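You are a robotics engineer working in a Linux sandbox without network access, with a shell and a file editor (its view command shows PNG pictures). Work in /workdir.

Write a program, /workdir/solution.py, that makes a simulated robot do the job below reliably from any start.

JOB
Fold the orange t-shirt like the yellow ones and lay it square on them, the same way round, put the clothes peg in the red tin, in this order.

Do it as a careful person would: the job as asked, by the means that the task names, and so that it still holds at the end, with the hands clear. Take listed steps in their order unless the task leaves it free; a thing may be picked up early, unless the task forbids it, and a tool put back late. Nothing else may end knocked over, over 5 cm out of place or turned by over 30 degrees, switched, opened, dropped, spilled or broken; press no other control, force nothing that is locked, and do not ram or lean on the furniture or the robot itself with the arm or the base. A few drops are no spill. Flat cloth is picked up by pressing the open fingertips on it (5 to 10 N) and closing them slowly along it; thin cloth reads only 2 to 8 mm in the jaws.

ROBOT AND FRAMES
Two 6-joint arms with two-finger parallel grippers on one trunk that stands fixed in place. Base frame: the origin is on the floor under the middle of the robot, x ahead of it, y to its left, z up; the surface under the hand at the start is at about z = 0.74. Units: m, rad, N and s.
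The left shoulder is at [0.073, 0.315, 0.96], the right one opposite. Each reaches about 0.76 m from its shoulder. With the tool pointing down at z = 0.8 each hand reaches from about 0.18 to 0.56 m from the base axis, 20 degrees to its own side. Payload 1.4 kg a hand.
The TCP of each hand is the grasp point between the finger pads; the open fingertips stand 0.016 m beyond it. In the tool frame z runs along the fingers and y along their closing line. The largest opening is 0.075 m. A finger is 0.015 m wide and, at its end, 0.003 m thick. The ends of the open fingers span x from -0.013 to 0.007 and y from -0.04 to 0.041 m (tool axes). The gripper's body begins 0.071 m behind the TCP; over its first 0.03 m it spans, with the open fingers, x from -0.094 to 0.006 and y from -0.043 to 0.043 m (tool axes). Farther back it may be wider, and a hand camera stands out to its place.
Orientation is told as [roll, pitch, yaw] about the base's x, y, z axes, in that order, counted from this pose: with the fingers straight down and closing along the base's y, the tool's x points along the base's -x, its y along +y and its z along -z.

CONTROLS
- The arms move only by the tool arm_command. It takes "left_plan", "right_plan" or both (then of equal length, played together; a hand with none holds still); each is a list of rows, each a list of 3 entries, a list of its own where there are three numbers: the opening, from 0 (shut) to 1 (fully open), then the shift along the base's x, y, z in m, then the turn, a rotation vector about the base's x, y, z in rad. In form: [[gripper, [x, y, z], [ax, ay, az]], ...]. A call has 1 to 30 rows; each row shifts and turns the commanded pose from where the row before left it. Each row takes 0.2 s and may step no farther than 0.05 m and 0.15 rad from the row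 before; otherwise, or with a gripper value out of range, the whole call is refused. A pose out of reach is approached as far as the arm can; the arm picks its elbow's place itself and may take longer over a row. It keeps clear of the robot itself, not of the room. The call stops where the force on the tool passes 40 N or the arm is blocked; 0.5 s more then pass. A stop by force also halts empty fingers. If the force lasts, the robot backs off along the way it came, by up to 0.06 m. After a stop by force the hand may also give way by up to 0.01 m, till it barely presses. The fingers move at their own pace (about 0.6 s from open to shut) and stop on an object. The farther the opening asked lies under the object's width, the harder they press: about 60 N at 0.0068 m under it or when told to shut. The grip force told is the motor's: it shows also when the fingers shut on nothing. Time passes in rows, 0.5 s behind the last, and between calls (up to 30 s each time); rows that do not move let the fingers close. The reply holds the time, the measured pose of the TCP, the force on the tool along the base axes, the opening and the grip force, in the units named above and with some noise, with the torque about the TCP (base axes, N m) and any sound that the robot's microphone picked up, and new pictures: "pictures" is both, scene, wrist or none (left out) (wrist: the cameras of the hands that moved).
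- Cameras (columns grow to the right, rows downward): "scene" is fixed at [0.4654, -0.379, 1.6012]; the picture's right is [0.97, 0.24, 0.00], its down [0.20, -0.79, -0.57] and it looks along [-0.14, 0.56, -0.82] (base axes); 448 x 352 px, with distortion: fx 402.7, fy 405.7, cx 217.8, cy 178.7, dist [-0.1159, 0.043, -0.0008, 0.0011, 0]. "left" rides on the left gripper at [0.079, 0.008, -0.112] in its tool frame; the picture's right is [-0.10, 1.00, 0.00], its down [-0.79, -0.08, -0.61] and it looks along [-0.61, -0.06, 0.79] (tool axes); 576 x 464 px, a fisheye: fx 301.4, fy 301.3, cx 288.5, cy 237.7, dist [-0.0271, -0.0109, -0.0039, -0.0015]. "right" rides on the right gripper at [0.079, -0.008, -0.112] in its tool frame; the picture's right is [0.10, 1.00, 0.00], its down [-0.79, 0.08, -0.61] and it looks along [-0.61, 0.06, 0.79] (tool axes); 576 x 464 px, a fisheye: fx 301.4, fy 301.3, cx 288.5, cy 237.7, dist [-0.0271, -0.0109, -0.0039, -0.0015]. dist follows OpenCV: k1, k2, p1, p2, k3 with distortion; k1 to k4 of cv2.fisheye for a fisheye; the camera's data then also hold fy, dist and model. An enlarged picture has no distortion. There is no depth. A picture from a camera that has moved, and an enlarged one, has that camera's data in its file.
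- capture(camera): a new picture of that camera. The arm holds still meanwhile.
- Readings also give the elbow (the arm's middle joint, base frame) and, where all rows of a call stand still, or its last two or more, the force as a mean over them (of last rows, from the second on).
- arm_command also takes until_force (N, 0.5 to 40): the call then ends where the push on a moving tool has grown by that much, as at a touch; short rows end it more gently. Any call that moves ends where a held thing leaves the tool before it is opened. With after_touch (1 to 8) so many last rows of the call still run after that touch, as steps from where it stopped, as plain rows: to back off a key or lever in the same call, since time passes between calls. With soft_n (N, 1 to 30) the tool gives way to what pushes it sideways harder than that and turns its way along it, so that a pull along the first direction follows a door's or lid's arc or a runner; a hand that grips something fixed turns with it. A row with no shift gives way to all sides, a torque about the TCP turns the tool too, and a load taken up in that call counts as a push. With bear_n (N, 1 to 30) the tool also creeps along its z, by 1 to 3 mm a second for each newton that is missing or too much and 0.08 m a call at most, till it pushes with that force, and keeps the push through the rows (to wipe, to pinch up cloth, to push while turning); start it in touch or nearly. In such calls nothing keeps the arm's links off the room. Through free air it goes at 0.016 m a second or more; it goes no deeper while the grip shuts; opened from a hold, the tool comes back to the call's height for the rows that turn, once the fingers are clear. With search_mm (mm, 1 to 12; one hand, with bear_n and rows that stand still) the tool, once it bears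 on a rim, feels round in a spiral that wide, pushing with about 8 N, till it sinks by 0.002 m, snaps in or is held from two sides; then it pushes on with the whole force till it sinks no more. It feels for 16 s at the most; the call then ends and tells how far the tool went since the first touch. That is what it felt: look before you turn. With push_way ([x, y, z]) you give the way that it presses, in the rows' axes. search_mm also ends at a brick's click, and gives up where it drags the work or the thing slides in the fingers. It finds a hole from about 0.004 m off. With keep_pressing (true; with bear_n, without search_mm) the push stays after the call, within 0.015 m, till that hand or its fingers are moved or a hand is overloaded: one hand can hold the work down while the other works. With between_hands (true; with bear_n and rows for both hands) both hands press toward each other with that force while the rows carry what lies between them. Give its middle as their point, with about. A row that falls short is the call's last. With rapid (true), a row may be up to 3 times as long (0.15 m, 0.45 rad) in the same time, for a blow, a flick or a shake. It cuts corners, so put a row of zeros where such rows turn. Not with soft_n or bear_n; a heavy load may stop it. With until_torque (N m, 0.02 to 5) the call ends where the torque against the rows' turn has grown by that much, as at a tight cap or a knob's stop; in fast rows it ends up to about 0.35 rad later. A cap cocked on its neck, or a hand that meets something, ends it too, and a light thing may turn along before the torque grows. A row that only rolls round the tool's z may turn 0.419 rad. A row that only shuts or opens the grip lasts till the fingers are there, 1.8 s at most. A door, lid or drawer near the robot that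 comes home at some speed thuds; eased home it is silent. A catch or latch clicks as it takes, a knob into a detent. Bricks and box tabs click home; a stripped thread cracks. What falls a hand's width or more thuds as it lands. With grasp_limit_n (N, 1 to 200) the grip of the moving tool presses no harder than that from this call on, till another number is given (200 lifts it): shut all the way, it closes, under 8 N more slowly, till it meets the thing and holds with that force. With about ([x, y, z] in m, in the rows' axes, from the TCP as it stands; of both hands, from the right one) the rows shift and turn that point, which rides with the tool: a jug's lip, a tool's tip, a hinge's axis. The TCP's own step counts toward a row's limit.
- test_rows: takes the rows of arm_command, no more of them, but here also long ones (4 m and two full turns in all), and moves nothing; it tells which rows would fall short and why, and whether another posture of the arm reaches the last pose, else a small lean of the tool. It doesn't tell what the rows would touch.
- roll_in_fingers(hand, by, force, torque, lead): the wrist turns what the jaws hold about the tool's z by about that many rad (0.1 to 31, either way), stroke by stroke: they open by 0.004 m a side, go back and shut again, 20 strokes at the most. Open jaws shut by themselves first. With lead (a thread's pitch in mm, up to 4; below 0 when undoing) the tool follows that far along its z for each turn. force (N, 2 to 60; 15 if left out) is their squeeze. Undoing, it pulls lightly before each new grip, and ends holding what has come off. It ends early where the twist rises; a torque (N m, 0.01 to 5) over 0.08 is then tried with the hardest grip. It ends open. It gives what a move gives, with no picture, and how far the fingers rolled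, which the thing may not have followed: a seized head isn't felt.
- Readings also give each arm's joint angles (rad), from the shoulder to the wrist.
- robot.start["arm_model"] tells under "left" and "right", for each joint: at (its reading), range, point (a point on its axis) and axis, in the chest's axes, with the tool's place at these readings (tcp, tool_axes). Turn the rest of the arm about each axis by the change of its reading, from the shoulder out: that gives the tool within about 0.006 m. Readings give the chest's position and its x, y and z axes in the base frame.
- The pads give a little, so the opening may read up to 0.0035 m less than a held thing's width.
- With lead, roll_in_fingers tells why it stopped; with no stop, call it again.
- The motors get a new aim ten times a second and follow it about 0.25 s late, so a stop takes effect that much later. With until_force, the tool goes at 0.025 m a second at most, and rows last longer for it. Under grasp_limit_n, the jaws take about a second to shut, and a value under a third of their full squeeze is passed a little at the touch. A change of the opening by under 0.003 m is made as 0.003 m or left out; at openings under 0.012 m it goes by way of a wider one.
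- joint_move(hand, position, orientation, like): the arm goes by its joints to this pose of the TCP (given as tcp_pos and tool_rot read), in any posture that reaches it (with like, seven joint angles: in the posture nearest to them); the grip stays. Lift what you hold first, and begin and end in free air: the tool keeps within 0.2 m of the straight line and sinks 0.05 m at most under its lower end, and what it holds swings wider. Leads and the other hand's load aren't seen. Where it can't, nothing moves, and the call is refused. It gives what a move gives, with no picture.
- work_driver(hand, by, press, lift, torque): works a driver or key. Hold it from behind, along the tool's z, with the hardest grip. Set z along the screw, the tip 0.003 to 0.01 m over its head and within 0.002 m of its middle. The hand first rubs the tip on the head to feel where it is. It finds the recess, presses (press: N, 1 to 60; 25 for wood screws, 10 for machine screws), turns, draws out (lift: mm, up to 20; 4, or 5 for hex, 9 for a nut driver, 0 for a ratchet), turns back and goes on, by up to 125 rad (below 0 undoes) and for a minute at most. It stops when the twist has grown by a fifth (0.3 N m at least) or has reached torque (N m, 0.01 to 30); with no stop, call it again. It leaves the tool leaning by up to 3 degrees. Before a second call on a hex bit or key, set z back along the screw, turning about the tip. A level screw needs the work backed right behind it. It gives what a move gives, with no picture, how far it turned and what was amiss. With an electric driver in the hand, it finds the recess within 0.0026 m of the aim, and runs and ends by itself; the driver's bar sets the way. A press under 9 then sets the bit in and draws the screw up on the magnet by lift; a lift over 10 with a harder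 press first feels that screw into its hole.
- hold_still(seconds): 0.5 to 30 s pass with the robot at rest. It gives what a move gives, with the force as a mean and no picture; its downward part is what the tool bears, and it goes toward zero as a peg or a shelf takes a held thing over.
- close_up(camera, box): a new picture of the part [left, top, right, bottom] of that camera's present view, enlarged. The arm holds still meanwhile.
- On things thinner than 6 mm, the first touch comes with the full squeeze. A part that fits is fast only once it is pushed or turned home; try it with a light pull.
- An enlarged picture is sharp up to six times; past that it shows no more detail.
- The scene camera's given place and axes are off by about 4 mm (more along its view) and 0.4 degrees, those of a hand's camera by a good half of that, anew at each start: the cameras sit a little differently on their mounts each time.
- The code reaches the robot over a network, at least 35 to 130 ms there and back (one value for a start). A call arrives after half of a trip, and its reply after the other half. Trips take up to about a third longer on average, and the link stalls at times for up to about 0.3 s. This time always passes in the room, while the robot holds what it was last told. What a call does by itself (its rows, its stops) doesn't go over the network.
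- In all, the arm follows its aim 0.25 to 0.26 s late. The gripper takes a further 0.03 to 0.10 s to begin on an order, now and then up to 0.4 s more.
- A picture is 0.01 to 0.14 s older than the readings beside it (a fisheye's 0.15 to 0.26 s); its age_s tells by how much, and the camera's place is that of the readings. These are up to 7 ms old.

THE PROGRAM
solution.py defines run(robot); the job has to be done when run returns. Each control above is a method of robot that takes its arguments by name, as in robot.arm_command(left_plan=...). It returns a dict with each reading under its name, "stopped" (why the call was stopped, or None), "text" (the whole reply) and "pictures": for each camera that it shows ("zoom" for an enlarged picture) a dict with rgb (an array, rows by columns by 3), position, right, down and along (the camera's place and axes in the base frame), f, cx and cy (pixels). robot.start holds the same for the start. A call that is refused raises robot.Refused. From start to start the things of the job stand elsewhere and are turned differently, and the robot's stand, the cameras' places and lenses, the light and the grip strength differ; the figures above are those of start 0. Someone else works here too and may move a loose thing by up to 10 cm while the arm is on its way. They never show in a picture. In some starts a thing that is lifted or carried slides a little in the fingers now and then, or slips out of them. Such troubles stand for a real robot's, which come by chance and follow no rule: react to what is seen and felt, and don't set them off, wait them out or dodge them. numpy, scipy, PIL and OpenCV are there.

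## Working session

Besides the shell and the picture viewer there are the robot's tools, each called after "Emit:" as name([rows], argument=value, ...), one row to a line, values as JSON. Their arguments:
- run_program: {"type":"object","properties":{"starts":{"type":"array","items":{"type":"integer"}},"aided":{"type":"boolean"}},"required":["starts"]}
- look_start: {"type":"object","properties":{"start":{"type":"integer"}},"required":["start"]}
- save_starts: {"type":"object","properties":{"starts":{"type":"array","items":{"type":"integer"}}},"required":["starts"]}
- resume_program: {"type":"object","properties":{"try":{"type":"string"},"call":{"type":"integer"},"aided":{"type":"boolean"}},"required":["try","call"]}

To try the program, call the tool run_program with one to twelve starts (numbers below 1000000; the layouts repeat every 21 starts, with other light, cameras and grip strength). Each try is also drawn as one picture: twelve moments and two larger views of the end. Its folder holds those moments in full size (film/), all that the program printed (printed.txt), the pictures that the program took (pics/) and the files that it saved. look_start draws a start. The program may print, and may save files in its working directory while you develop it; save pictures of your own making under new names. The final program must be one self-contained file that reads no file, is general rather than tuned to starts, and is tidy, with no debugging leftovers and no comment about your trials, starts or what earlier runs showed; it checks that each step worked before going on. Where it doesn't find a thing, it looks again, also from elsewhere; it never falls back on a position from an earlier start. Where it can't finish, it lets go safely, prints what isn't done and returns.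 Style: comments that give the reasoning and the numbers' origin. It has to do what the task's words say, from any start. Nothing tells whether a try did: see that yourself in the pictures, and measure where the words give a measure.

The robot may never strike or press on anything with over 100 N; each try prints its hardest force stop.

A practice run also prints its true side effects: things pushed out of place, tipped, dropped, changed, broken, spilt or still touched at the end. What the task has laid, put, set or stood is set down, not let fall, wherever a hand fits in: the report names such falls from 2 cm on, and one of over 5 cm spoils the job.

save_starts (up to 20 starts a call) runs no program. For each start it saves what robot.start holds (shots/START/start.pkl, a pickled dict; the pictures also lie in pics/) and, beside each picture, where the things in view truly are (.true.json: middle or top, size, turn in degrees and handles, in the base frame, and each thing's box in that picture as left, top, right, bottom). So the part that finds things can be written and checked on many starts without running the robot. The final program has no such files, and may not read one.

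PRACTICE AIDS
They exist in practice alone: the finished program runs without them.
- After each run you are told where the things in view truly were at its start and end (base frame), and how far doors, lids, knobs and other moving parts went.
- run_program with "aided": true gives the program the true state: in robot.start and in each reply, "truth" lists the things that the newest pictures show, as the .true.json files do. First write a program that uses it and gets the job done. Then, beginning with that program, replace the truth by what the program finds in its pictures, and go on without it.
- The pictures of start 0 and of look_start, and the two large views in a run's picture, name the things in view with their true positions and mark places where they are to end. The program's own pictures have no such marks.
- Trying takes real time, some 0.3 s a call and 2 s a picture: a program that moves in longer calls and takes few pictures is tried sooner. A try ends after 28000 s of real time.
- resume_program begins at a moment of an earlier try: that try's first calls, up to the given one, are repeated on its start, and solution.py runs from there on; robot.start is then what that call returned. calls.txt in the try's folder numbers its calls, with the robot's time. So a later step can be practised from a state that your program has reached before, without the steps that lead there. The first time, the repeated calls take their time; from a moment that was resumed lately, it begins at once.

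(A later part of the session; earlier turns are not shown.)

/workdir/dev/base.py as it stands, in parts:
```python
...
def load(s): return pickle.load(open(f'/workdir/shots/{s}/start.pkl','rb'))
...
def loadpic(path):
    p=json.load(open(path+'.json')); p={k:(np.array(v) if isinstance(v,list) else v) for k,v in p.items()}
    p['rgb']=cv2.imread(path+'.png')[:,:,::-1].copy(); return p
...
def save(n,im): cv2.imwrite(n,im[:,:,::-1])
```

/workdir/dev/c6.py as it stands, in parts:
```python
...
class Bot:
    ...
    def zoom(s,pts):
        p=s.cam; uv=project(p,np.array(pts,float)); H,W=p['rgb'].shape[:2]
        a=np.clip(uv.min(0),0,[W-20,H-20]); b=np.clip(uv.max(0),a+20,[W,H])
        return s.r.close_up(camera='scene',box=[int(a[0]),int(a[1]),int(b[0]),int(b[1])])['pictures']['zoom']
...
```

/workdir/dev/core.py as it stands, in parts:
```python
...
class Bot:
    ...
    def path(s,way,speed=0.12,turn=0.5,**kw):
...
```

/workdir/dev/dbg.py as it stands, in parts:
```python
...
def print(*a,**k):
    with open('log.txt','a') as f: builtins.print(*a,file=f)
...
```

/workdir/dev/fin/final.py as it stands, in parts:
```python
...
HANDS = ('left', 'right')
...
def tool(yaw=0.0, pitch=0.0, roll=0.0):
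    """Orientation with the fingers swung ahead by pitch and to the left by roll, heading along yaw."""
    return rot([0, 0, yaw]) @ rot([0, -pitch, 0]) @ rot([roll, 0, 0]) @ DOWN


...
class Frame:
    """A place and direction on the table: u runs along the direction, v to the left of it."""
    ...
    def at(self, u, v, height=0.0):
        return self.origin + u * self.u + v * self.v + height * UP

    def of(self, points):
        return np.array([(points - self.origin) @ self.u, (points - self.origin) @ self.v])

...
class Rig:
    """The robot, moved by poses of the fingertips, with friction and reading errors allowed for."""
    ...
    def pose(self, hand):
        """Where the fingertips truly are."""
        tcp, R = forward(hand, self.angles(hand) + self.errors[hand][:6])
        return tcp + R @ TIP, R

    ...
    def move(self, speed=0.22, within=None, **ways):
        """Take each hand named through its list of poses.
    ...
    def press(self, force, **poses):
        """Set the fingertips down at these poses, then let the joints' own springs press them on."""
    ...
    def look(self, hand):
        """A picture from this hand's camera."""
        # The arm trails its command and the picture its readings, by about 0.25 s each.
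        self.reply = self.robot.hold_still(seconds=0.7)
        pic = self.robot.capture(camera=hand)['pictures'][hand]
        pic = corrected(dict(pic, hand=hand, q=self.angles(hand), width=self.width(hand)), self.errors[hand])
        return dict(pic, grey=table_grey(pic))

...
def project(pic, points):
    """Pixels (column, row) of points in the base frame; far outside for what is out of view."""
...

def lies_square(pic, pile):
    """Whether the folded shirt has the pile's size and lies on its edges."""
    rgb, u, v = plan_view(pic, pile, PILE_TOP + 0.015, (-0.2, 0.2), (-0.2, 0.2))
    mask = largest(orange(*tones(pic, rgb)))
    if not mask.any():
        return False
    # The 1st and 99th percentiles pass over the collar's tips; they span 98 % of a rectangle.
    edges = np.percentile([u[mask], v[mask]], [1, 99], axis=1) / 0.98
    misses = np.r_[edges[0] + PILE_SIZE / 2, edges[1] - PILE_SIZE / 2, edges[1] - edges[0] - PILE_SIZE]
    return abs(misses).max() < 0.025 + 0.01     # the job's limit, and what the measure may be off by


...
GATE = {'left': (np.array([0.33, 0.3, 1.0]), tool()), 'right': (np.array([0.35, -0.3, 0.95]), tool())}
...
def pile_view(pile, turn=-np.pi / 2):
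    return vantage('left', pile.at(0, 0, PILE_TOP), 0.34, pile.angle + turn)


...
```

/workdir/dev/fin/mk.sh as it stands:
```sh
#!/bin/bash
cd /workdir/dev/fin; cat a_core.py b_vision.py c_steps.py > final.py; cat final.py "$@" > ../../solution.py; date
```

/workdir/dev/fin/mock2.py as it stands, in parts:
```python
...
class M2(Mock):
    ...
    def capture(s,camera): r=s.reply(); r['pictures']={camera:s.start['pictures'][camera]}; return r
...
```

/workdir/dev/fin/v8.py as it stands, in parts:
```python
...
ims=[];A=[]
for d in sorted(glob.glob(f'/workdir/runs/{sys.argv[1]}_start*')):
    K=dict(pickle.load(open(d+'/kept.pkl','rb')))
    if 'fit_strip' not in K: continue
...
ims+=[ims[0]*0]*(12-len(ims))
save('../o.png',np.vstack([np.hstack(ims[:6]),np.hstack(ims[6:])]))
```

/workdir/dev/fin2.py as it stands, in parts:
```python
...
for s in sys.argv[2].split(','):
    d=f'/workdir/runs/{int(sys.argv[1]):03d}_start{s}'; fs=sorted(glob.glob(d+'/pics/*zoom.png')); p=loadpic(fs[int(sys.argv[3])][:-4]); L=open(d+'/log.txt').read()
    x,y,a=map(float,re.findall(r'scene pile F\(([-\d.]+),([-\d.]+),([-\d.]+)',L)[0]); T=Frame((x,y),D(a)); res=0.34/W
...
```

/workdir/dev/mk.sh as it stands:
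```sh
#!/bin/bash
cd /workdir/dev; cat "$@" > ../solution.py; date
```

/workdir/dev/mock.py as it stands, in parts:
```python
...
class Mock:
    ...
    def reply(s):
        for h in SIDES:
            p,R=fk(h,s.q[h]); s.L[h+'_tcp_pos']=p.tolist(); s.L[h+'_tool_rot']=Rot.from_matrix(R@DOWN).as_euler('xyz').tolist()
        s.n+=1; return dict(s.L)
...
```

View /workdir/dev/o.png

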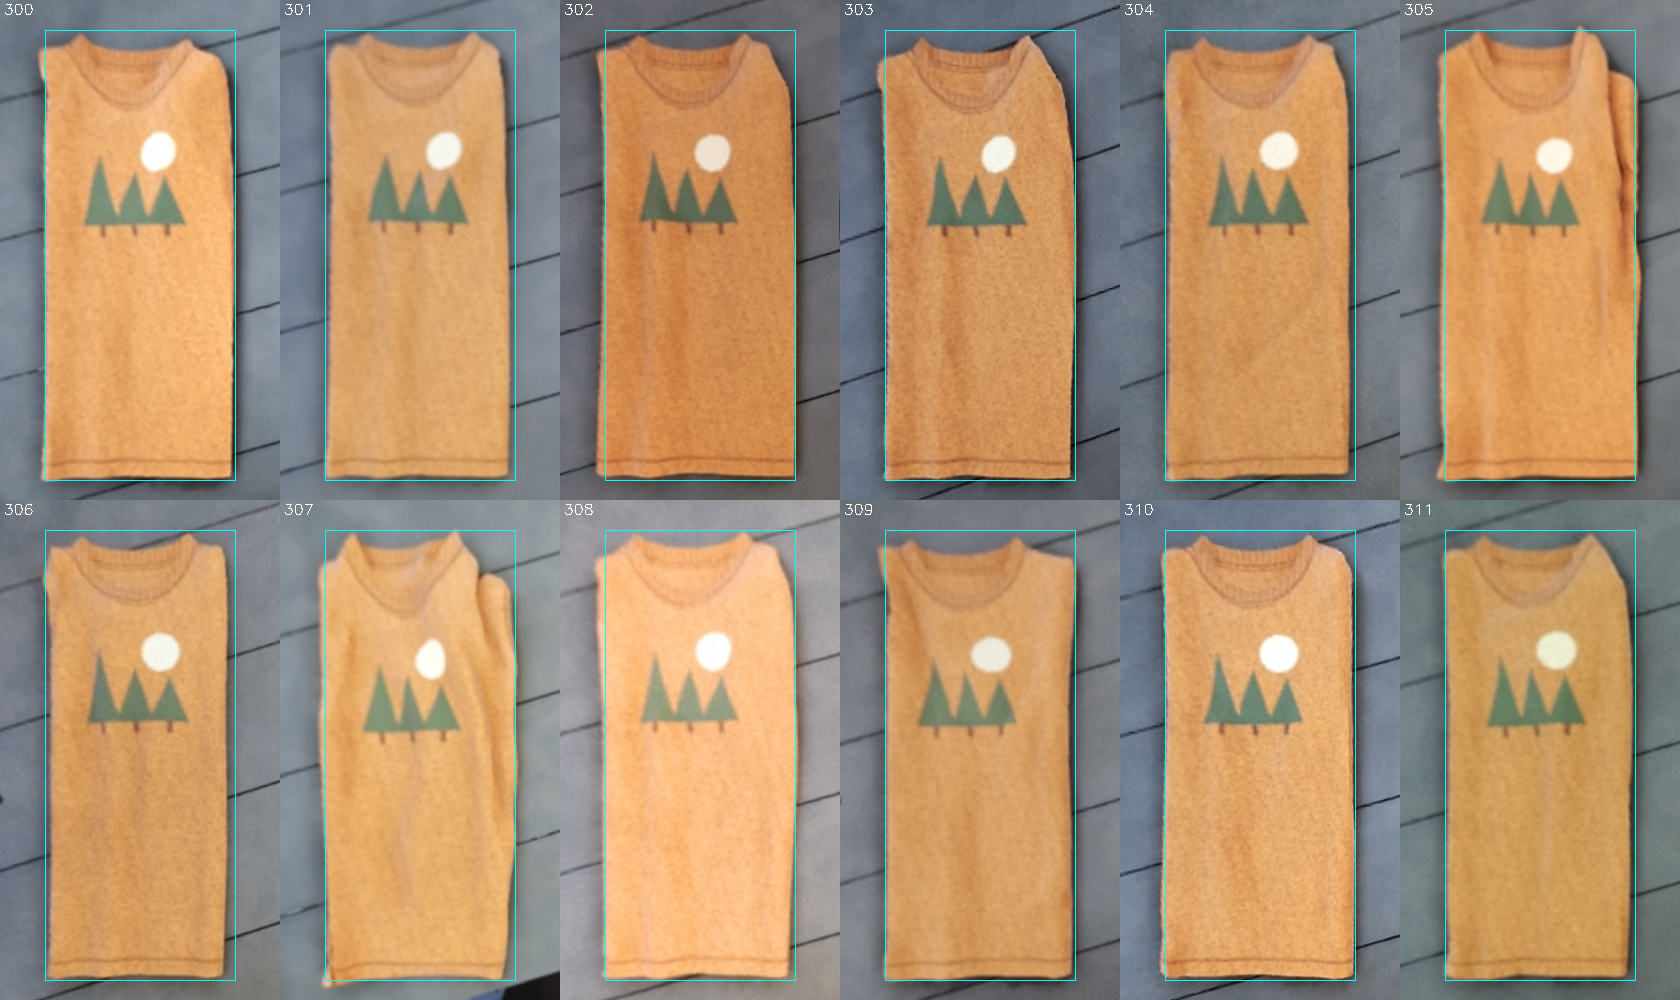

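```bash
cd /workdir/runs; ls 027_start311/film; cd /workdir/dev/fin; cat > v9.py <<'E'
import sys,pickle,glob; sys.path.insert(0,'..')
from base import loadpic,save
from final import *
ims=[]
for d in sorted(glob.glob(f'/workdir/runs/{sys.argv[1]}_start*')):
    K=dict(pickle.load(open(d+'/kept.pkl','rb'))); F=Frame(*K['lies_square'][0][1]['frame'])
    p=loadpic(sorted(glob.glob(d+'/pics/*zoom.png'))[-1][:-4]) if 0 else loadpic(sorted(glob.glob(d+'/pics/*scene.png'))[-1][:-4])
    c=project(p,F.at(0,0,0.04)); M=np.array([[3.2,0,200-3.2*c[0]],[0,3.2,200-3.2*c[1]]])
    im=cv2.warpAffine(p['rgb'],M,(400,400),flags=cv2.INTER_CUBIC); cv2.putText(im,d[-3:],(3,14),0,0.5,(255,255,255),1); ims.append(im)
ims+=[ims[0]*0]*(12-len(ims))
save('../o.png',np.vstack([np.hstack(ims[i:i+4]) for i in (0,4,8)]))
E
python3 v9.py 027
```

```text
00_0s.png
01_13s.png
02_34s.png
03_48s.png
04_70s.png
05_84s.png
06_105s.png
07_119s.png
08_147s.png
09_164s.png
10_194s.png
11_200s.png
```

View /workdir/dev/o.png

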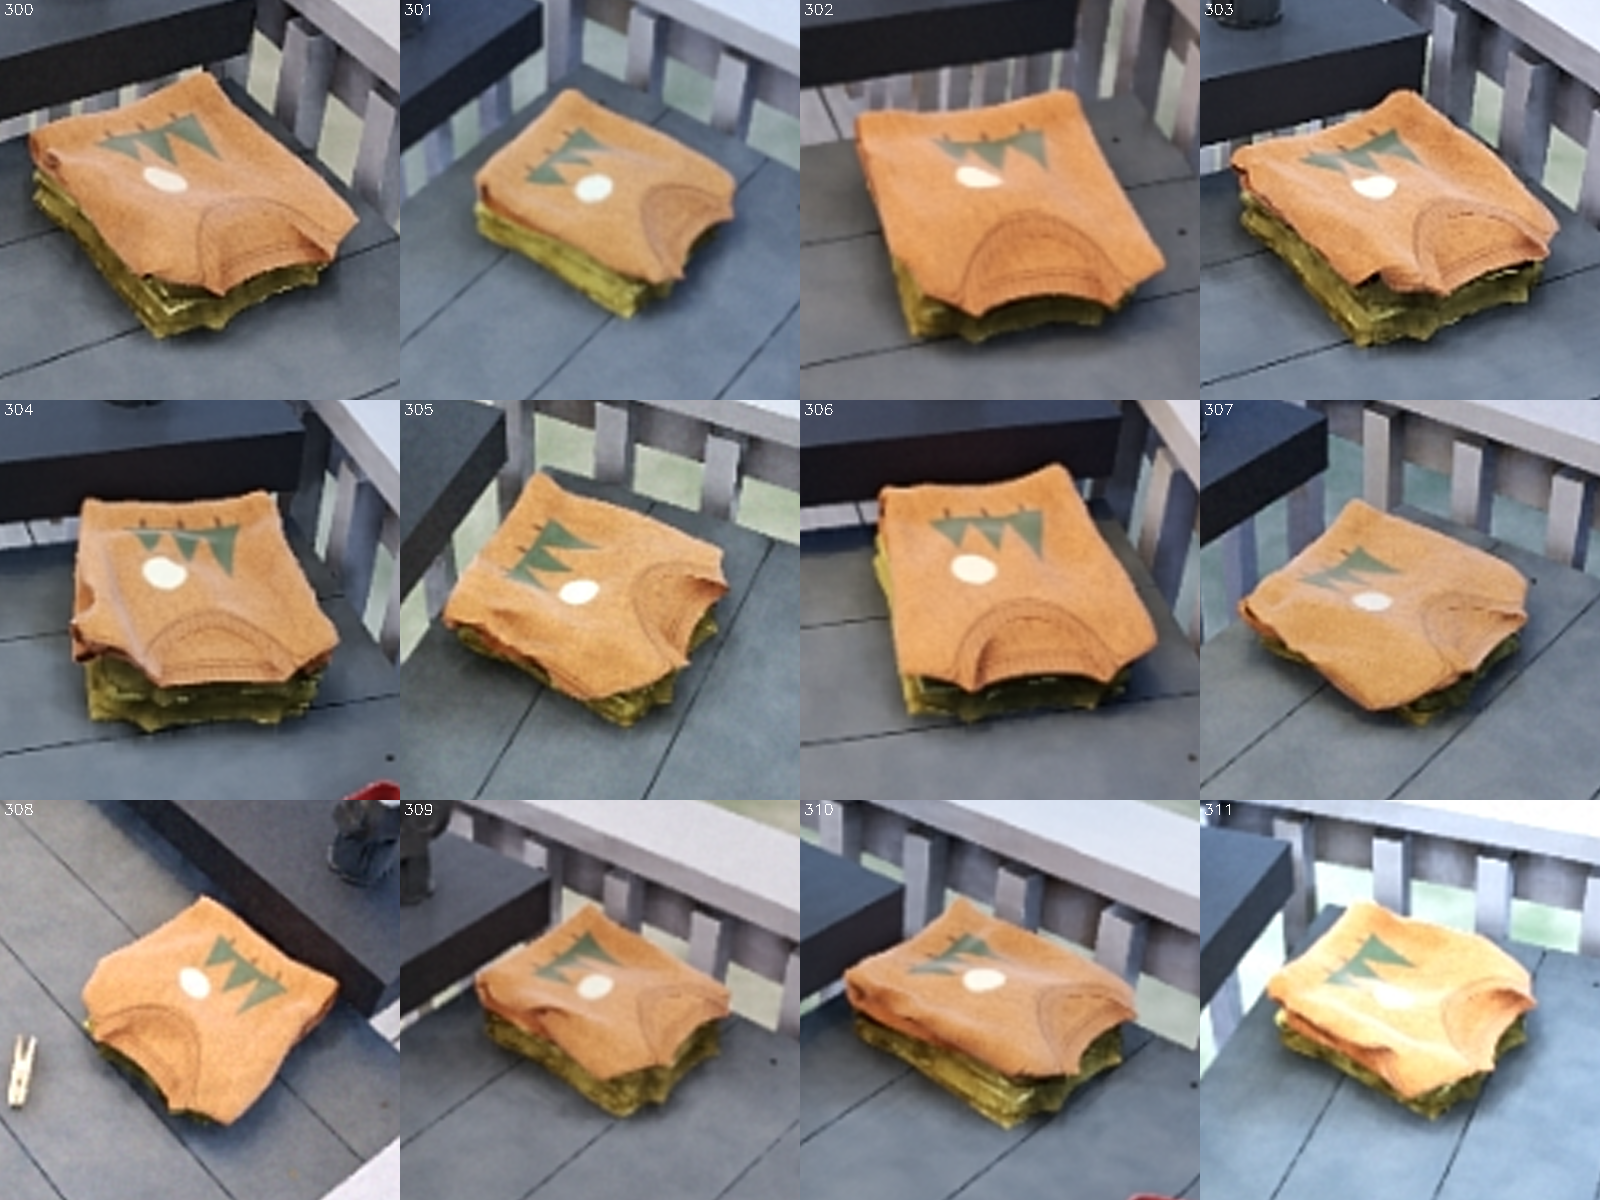

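View /workdir/runs/027_start311/film.png

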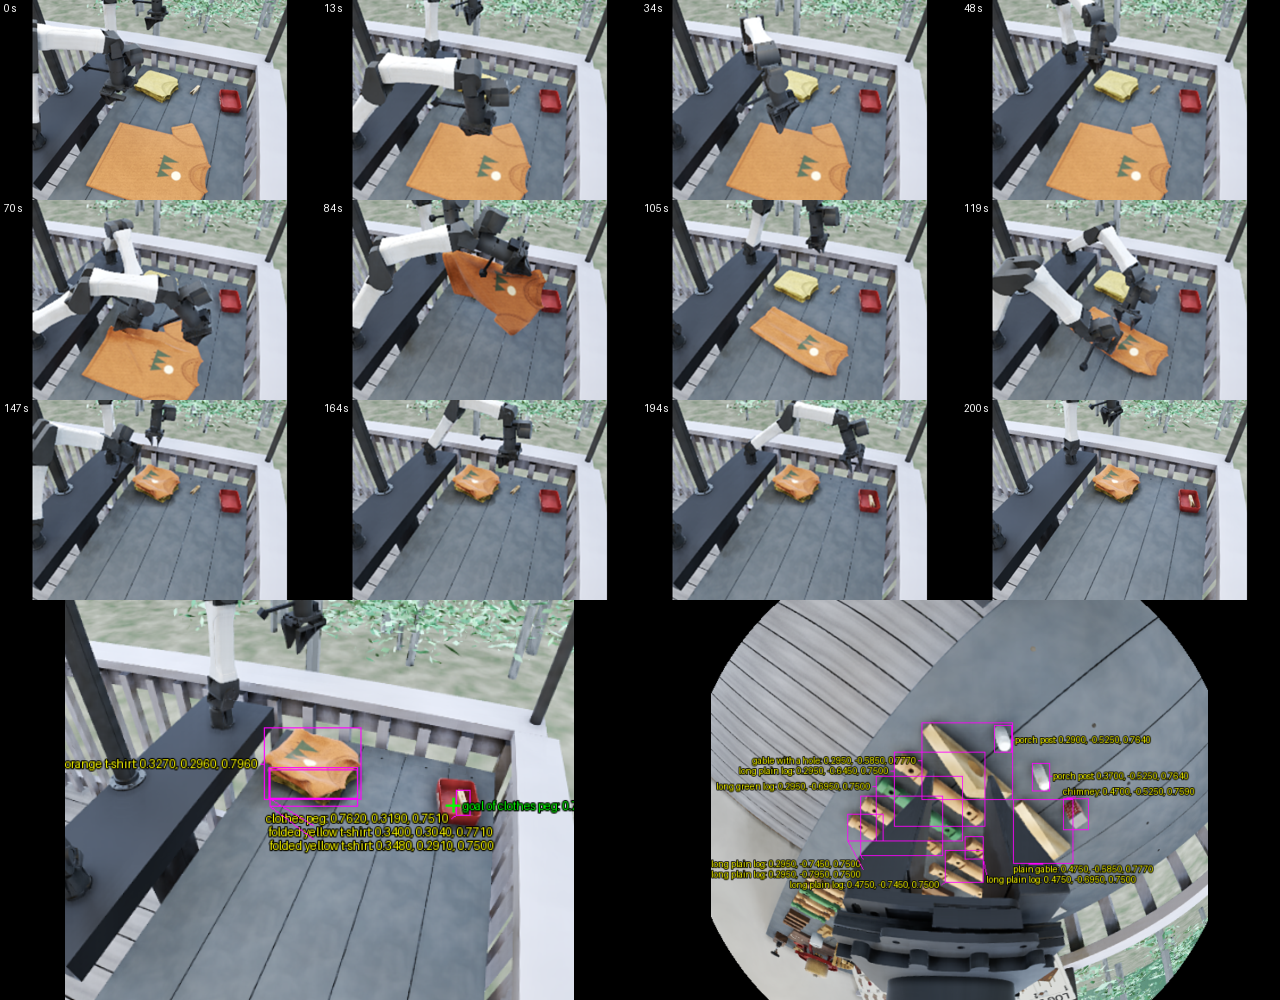

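```bash
cd /workdir/runs; for s in 309 311 305; do ls 027_start$s/pics | grep left.png | tail -7 | tr '\n' ' '; grep solve_errors 027_start$s/log.txt; grep -B2 lies_square 027_start$s/log.txt; done; sed -n '88,100p' 027_start309/calls.txt | cut -c1-150
```

```text
073_left.png 097_left.png 101_left.png 106_left.png 109_left.png 121_left.png 130_left.png    solve_errors (F(0.191,-0.098,-2.9), [[0.4, 0.3, -0.2, -2.4, 1.4, 2.2], [0.1, -0.3, 0.1, 0.4, -0.6, 0.8]])
158.8 fold_onto_pile:1083 l[292,378,996] r[8,-1,-83] F-2.5 w29.9 r[223,-531,933] r[-1,-1,-52] F-2.0 w30.1 
159.6 fold_onto_pile:1085 l[294,373,997] r[8,-3,-85] F-1.6 w29.9 
   lies_square True
099_left.png 103_left.png 108_left.png 111_left.png 114_left.png 125_left.png 134_left.png    solve_errors (F(0.264,-0.174,2.7), [[0.0, -0.5, 0.2, 0.2, -0.4, -0.2], [-0.9, -0.4, -0.1, -0.3, 0.9, 2.3]])
152.8 fold_onto_pile:1083 l[344,306,997] r[6,1,-99] F-1.9 w29.8 r[217,-525,930] r[-2,-1,-49] F-0.3 w30.4 
153.6 fold_onto_pile:1085 l[339,303,995] r[4,0,-99] F-1.5 w29.8 
   lies_square True
073_left.png 097_left.png 101_left.png 106_left.png 109_left.png 120_left.png 129_left.png    solve_errors (F(0.290,-0.254,23.6), [[0.2, -0.8, 0.7, 0.9, 0.1, -0.2], [-0.1, -0.3, 0.4, 1.0, 0.4, -5.3]])
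151.9 fold_onto_pile:1083 l[316,306,996] r[4,0,-92] F-1.9 w30.1 r[218,-522,932] r[-2,1,-57] F-0.9 w29.7 
152.7 fold_onto_pile:1085 l[317,305,996] r[4,-1,-93] F-1.4 w30.1 
   lies_square True
88 177.4 s arm_command
89 178.3 s arm_command
90 180.9 s arm_command
91 182.6 s arm_command
92 184.9 s arm_command
93 185.7 s arm_command
94 186.5 s arm_command
95 187.9 s hold_still
96 188.0 s capture
97 189.9 s arm_command
98 191.4 s arm_command
99 192.4 s arm_command
100 195.3 s arm_command
```

```bash
cd /workdir/runs; for s in 309 311 305; do grep -n -A2 -E " (159.6|153.6|152.7) s" 027_start$s/calls.txt; done; head -3 027_start309/calls.txt
cd /workdir/dev/fin; cat > x1.py <<'E'


# ---- experiment: pat
import pickle
ERR={298:[[0.4,0.3,-0.2,-2.4,1.4,2.2],[0.1,-0.3,0.1,0.4,-0.6,0.8]],340:[[0.0,-0.5,0.2,0.2,-0.4,-0.2],[-0.9,-0.4,-0.1,-0.3,0.9,2.3]],314:[[0.2,-0.8,0.7,0.9,0.1,-0.2],[-0.1,-0.3,0.4,1.0,0.4,-5.3]]}
def state(robot,P,tag):
    T=robot.capture(camera='scene')['truth']; o=[t for t in T if 'orange' in t['name']][0]
    B=np.array(o['corners']); B=np.c_[P.of(B).T,B[:,2]-0.782]*1e3; B=np.array([B[np.argmax(B[:,:2]@s)] for s in ((1,1),(1,-1),(-1,-1),(-1,1))])
    print(tag,'top',round((o['top_z']-0.782)*1e3),'mean',round((o['centre'][2]-0.782)*1e3),(P.of(np.array(o['centre']))*1e3).round(),B.round().astype(int).tolist(),o['lies_open'])
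def run(robot):
    r=robot.capture(camera='scene'); robot.start.setdefault('pictures',{}); robot.start['pictures']['scene']=r['pictures']['scene']
    rig=Rig(robot); T=r['truth']; y=max([t for t in T if 'yellow' in t['name']],key=lambda t:t['centre'][2]); P=Frame(y['centre'],np.radians(y['yaw']+90))
    e=ERR[round(y['centre'][0]*1e3)]; rig.errors={h:np.r_[np.radians(x),np.zeros(6)] for h,x in zip(HANDS,e)}
    rig.grip={'left':0.4,'right':0.4}
    state(robot,P,'start')
    def side():
        rig.move(right=[GATE['right'],(P.at(-0.03,-0.2,0.12),tool(1.4,0.75))]); rig.look('right'); rig.move(right=[(P.at(0.05,-0.4,0.2),tool(1,0.3))])
    side()
    rig.grip['left']=1.0
    for u,v in ((-0.07,0.04),(-0.07,-0.04),(0,-0.05)):
        R=tool(P.angle,-0.3)
        rig.move(0.15,left=[(P.at(u,v,0.15),R),(P.at(u,v,0.1),R)])
        rig.move(0.05,left=[(P.at(u,v,0.07),R)])
        rig.press(4,left=(P.at(u,v,0.055),R))
        print('  at',(P.of(rig.pose('left')[0])*1e3).round(),rig.pose('left')[0][2].round(3),rig.reply['left_wrist_force'])
        rig.move(0.08,left=[(P.at(u,v,0.15),R)])
        state(robot,P,f'pat {u} {v}')
    rig.move(left=[pile_view(P)]); rig.look('left')
    side()
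    state(robot,P,'end')
E
./mk.sh x1.py
```

```text
71:71 152.7 s arm_command
72-72 158.8 s arm_command
73:73 159.6 s arm_command
74-74 160.9 s hold_still
75-75 161.1 s capture
76:76 153.6 s arm_command
77-77 154.9 s hold_still
78-78 154.9 s capture
73:73 152.7 s arm_command
74-74 154.1 s hold_still
75-75 154.2 s capture
1 2.8 s arm_command
2 3.0 s close_up
3 7.6 s arm_command
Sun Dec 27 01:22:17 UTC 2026
```

Emit:
resume_program(try="027_start309", call=75, aided=true)

```text
start 309: the program ran to its end; ended at 207 s after 29 calls; force stops 0; side effects: none; picture: runs/028_start309/film.png
truly, at the start (base frame, m): orange t-shirt middle [0.427, -0.113, 0.742], its own corners (two of the hem, then the upper outer ends) [[0.206, 0.067, 0.742], [0.186, -0.265, 0.742], [0.526, -0.372, 0.743], [0.557, 0.131, 0.743]], the middle of its top edge [0.63, -0.126, 0.742], 100% lying open; clothes peg middle [0.546, 0.249, 0.747], turned -119.0 degrees; peg tin top [0.69, 0.288, 0.744], turned -114.0 degrees; folded yellow t-shirt middle [0.298, 0.367, 0.771], turned -87.0 degrees; folded yellow t-shirt middle [0.31, 0.361, 0.75], turned -90.0 degrees
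truly, at the end (base frame, m): orange t-shirt middle [0.28, 0.366, 0.794], its own corners (two of the hem, then the upper outer ends) [[0.388, 0.4, 0.792], [0.372, 0.327, 0.792], [0.334, 0.384, 0.797], [0.319, 0.312, 0.797]], the middle of its top edge [0.395, 0.383, 0.788], 28% lying open; clothes peg middle [0.546, 0.249, 0.747], turned -119.0 degrees; peg tin top [0.69, 0.288, 0.744], turned -114.0 degrees; folded yellow t-shirt middle [0.298, 0.367, 0.771], turned -87.0 degrees; folded yellow t-shirt middle [0.31, 0.361, 0.75], turned -90.0 degrees
start top 51 mean 14 [-17.  -1.] [[99, 91, 7], [68, -106, -1], [-115, -80, 28], [-101, 93, 35]] 0.28
  at [-66.  40.] 0.794 [-0.3, -0.3, 7.0]
pat -0.07 0.04 top 42 mean 13 [-18.  -1.] [[97, 91, 8], [68, -106, 0], [-117, -79, 27], [-105, 96, 26]] 0.28
  at [-68. -39.] 0.793 [0.1, 0.0, 5.2]
pat -0.07 -0.04 top 42 mean 13 [-18.  -1.] [[97, 91, 8], [68, -106, 0], [-117, -79, 26], [-105, 96, 25]] 0.28
  at [  2. -48.] 0.794 [0.3, -0.9, 7.6]
pat 0 -0.05 top 42 mean 12 [-18.  -0.] [[98, 91, 8], [68, -105, -1], [-117, -79, 26], [-105, 96, 25]] 0.28
end top 42 mean 12 [-18.  -0.] [[98, 91, 8], [68, -105, -1], [-117, -79, 26], [-105, 96, 25]] 0.28
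```

```bash
cd /workdir/dev/fin; ls /workdir/runs/028_start309/pics/*.png | xargs -n1 basename | tr '\n' ' '; python3 - <<'E'
import sys,glob; sys.path.insert(0,'..')
from base import *
ps=[p for p in sorted(glob.glob('/workdir/runs/028_start309/pics/*.png')) if 'scene' not in p and '000' not in p]
save('../o.png',np.hstack([loadpic(p[:-4])['rgb'] for p in ps[-3:]]))
E
```

```text
098_left.png 099_scene.png 100_scene.png 103_right.png 110_scene.png 115_scene.png 120_scene.png 123_left.png 127_right.png 129_scene.png 
```

View /workdir/dev/o.png

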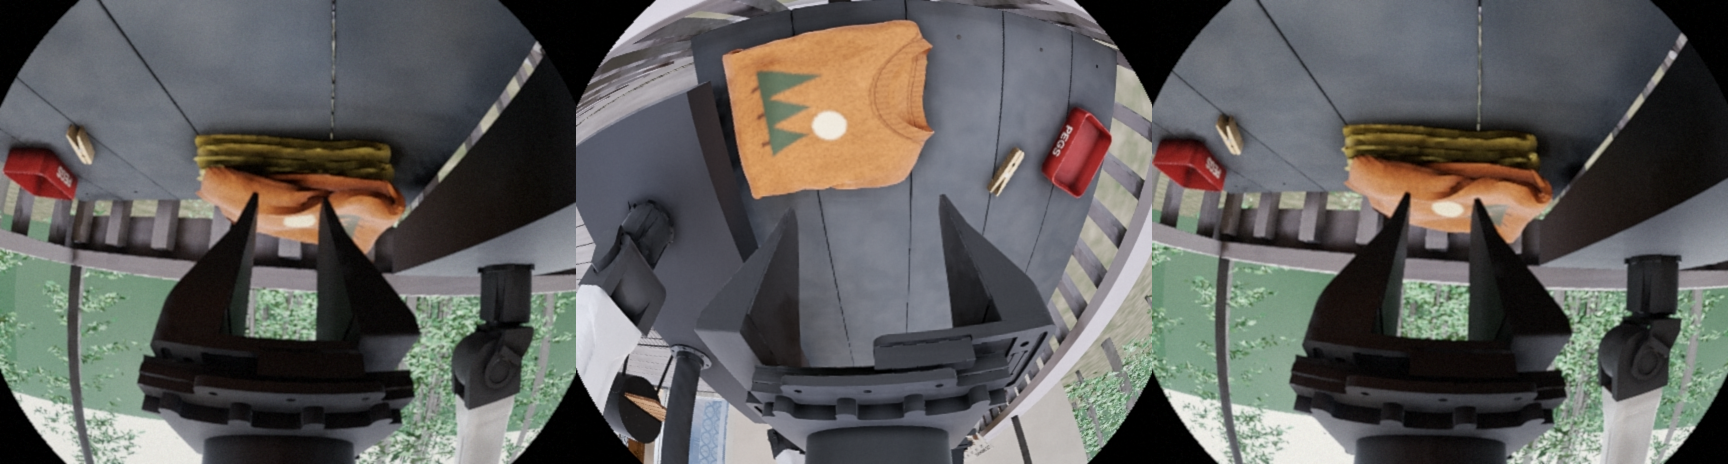

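```bash
cd /workdir/dev/fin; python3 - <<'E'
import sys,glob; sys.path.insert(0,'..')
from base import *
ps=[p for p in sorted(glob.glob('/workdir/runs/028_start309/pics/*right.png')) if '000' not in p]
save('../o.png',np.vstack([cv2.resize(loadpic(p[:-4])['rgb'][110:270,160:440][::-1,::-1],None,fx=4,fy=4,interpolation=cv2.INTER_CUBIC) for p in ps[-2:]]))
E
```

```text
(no output)
```

View /workdir/dev/o.png

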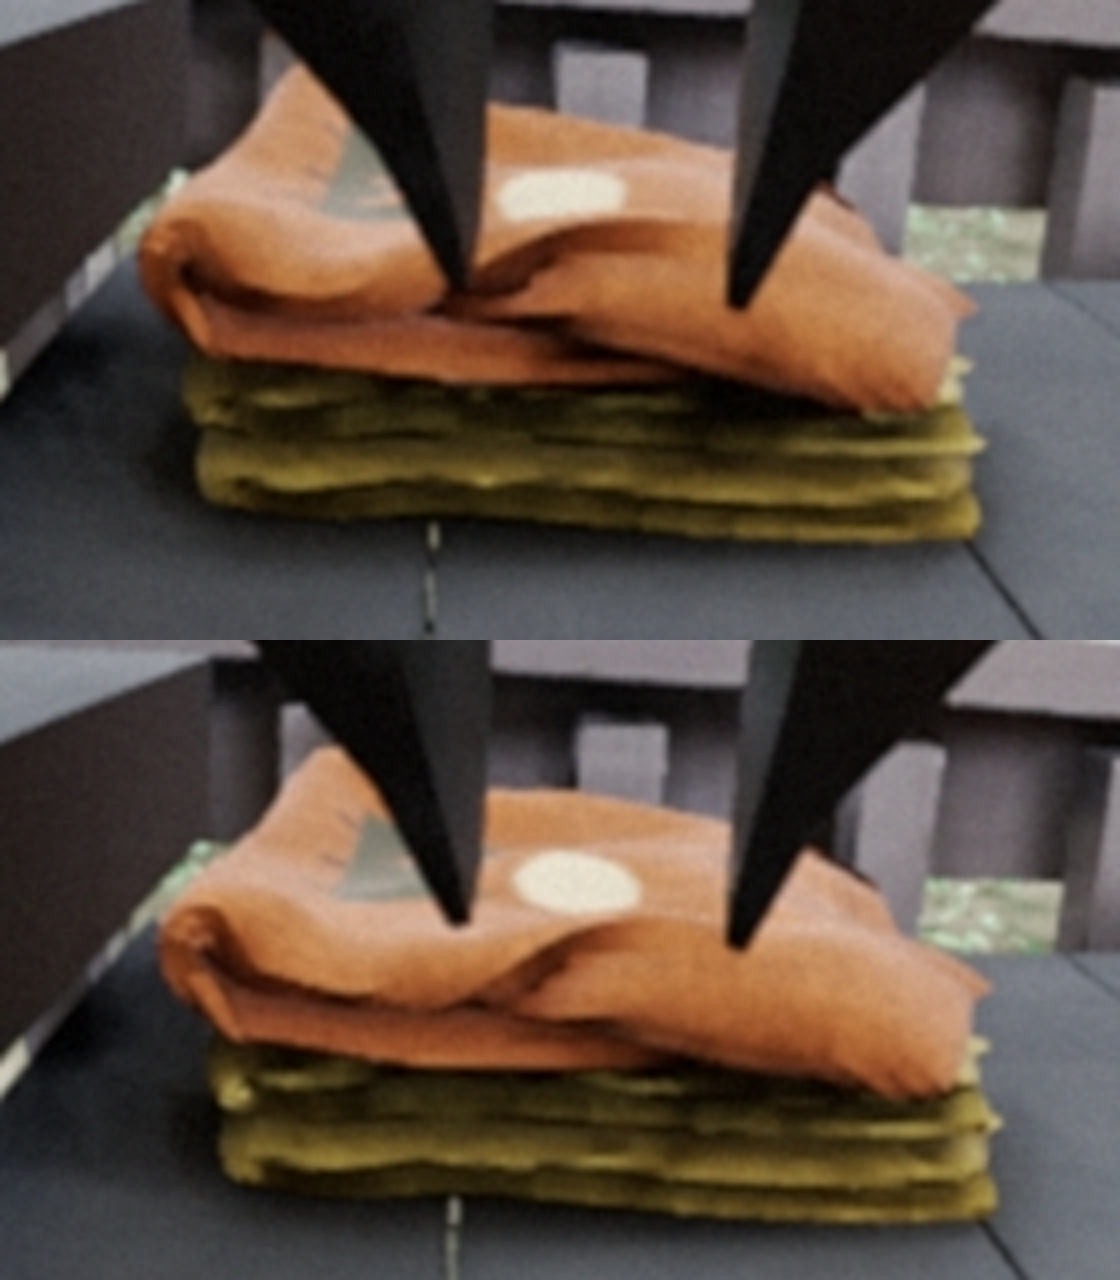

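```bash
cd /workdir/dev/fin; sed -i 's/for u,v in ((-0.07,0.04),(-0.07,-0.04),(0,-0.05)):/for u,v in ((-0.085,0.042),(-0.085,-0.042),(-0.02,0.045),(-0.02,-0.045),(0.03,-0.045)):/' x1.py; ./mk.sh x1.py
```

```text
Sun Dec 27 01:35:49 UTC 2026
```

Emit:
resume_program(try="027_start311", call=78, aided=true)

```text
start 311: the program ran to its end; ended at 213 s after 39 calls; force stops 0; side effects: none; picture: runs/029_start311/film.png
truly, at the start (base frame, m): orange t-shirt middle [0.501, -0.162, 0.742], its own corners (two of the hem, then the upper outer ends) [[0.261, -0.008, 0.742], [0.279, -0.34, 0.742], [0.629, -0.408, 0.743], [0.602, 0.096, 0.743]], the middle of its top edge [0.704, -0.151, 0.742], 100% lying open; clothes peg middle [0.557, 0.347, 0.747], turned -110.0 degrees; peg tin top [0.752, 0.306, 0.744], turned -78.0 degrees; folded yellow t-shirt middle [0.34, 0.304, 0.771], turned -101.0 degrees; folded yellow t-shirt middle [0.348, 0.291, 0.75], turned -104.0 degrees
truly, at the end (base frame, m): orange t-shirt middle [0.327, 0.295, 0.794], its own corners (two of the hem, then the upper outer ends) [[0.423, 0.332, 0.788], [0.401, 0.233, 0.79], [0.395, 0.282, 0.788], [0.369, 0.261, 0.792]], the middle of its top edge [0.446, 0.284, 0.783], 31% lying open; clothes peg middle [0.557, 0.347, 0.747], turned -110.0 degrees; peg tin top [0.752, 0.306, 0.744], turned -78.0 degrees; folded yellow t-shirt middle [0.34, 0.304, 0.771], turned -101.0 degrees; folded yellow t-shirt middle [0.348, 0.291, 0.75], turned -104.0 degrees
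start top 49 mean 14 [-11. -10.] [[93, 91, 7], [81, -122, 3], [-95, -99, 39], [-108, 72, 34]] 0.3
  at [-80.  43.] 0.788 [1.1, -0.4, 1.8]
pat -0.085 0.042 top 48 mean 13 [-11. -10.] [[93, 91, 7], [81, -122, 3], [-94, -97, 32], [-112, 72, 28]] 0.3
  at [-83. -41.] 0.792 [0.0, 0.1, 4.1]
pat -0.085 -0.042 top 41 mean 12 [-11. -10.] [[93, 91, 7], [81, -122, 2], [-102, -101, 16], [-113, 72, 28]] 0.31
  at [-16.  44.] 0.789 [-0.9, 0.9, 2.3]
pat -0.02 0.045 top 39 mean 12 [-11. -10.] [[93, 91, 5], [81, -122, 2], [-102, -101, 16], [-112, 72, 27]] 0.31
  at [-18. -44.] 0.791 [0.8, -0.7, 4.0]
pat -0.02 -0.045 top 39 mean 12 [-11. -10.] [[93, 90, 5], [80, -123, 2], [-103, -101, 14], [-112, 73, 27]] 0.31
  at [ 32. -45.] 0.791 [1.1, 0.4, 4.9]
pat 0.03 -0.045 top 39 mean 12 [-11. -11.] [[93, 90, 5], [80, -124, 3], [-103, -101, 14], [-112, 73, 26]] 0.31
end top 39 mean 12 [-11. -11.] [[93, 90, 5], [80, -124, 3], [-103, -101, 14], [-112, 73, 26]] 0.31
```

Emit:
resume_program(try="027_start305", call=75, aided=true)

```text
start 305: the program ran to its end; ended at 215 s after 39 calls; force stops 0; side effects: none; picture: runs/030_start305/film.png
truly, at the start (base frame, m): orange t-shirt middle [0.503, -0.158, 0.742], its own corners (two of the hem, then the upper outer ends) [[0.224, -0.1, 0.742], [0.358, -0.404, 0.742], [0.709, -0.343, 0.743], [0.506, 0.119, 0.743]], the middle of its top edge [0.688, -0.077, 0.742], 100% lying open; clothes peg middle [0.539, 0.258, 0.747], turned -83.0 degrees; peg tin top [0.679, 0.31, 0.744], turned -94.0 degrees; folded yellow t-shirt middle [0.314, 0.307, 0.771], turned -93.0 degrees; folded yellow t-shirt middle [0.324, 0.296, 0.75], turned -95.0 degrees
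truly, at the end (base frame, m): orange t-shirt middle [0.302, 0.302, 0.793], its own corners (two of the hem, then the upper outer ends) [[0.387, 0.32, 0.791], [0.367, 0.244, 0.796], [0.353, 0.282, 0.787], [0.36, 0.274, 0.794]], the middle of its top edge [0.42, 0.31, 0.783], 32% lying open; clothes peg middle [0.539, 0.258, 0.747], turned -83.0 degrees; peg tin top [0.679, 0.31, 0.744], turned -94.0 degrees; folded yellow t-shirt middle [0.314, 0.307, 0.771], turned -93.0 degrees; folded yellow t-shirt middle [0.324, 0.296, 0.75], turned -95.0 degrees
start top 44 mean 14 [-11.  -6.] [[92, 106, 5], [99, -79, 5], [-94, -111, 29], [-99, 89, 35]] 0.31
  at [-82.  42.] 0.791 [-0.9, 1.2, 4.7]
pat -0.085 0.042 top 38 mean 13 [-12.  -5.] [[92, 106, 4], [98, -78, 5], [-95, -110, 30], [-105, 91, 14]] 0.31
  at [-82. -42.] 0.79 [0.1, -0.8, 3.3]
pat -0.085 -0.042 top 34 mean 13 [-12.  -5.] [[92, 106, 4], [97, -79, 5], [-104, -111, 9], [-105, 91, 14]] 0.32
  at [-15.  45.] 0.79 [0.5, 0.0, 3.5]
pat -0.02 0.045 top 34 mean 12 [-12.  -5.] [[91, 106, 5], [98, -78, 5], [-104, -111, 9], [-105, 91, 15]] 0.32
  at [-17. -44.] 0.789 [0.0, -0.9, 3.4]
pat -0.02 -0.045 top 33 mean 12 [-12.  -6.] [[91, 106, 4], [76, -103, 8], [-104, -111, 9], [-105, 91, 14]] 0.32
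  at [ 34. -45.] 0.792 [0.4, -0.4, 4.9]
pat 0.03 -0.045 top 31 mean 11 [-12.  -6.] [[92, 104, 6], [98, -80, 5], [-104, -111, 9], [-105, 92, 14]] 0.32
end top 31 mean 11 [-12.  -6.] [[92, 104, 6], [98, -80, 5], [-104, -111, 9], [-105, 92, 14]] 0.32
```

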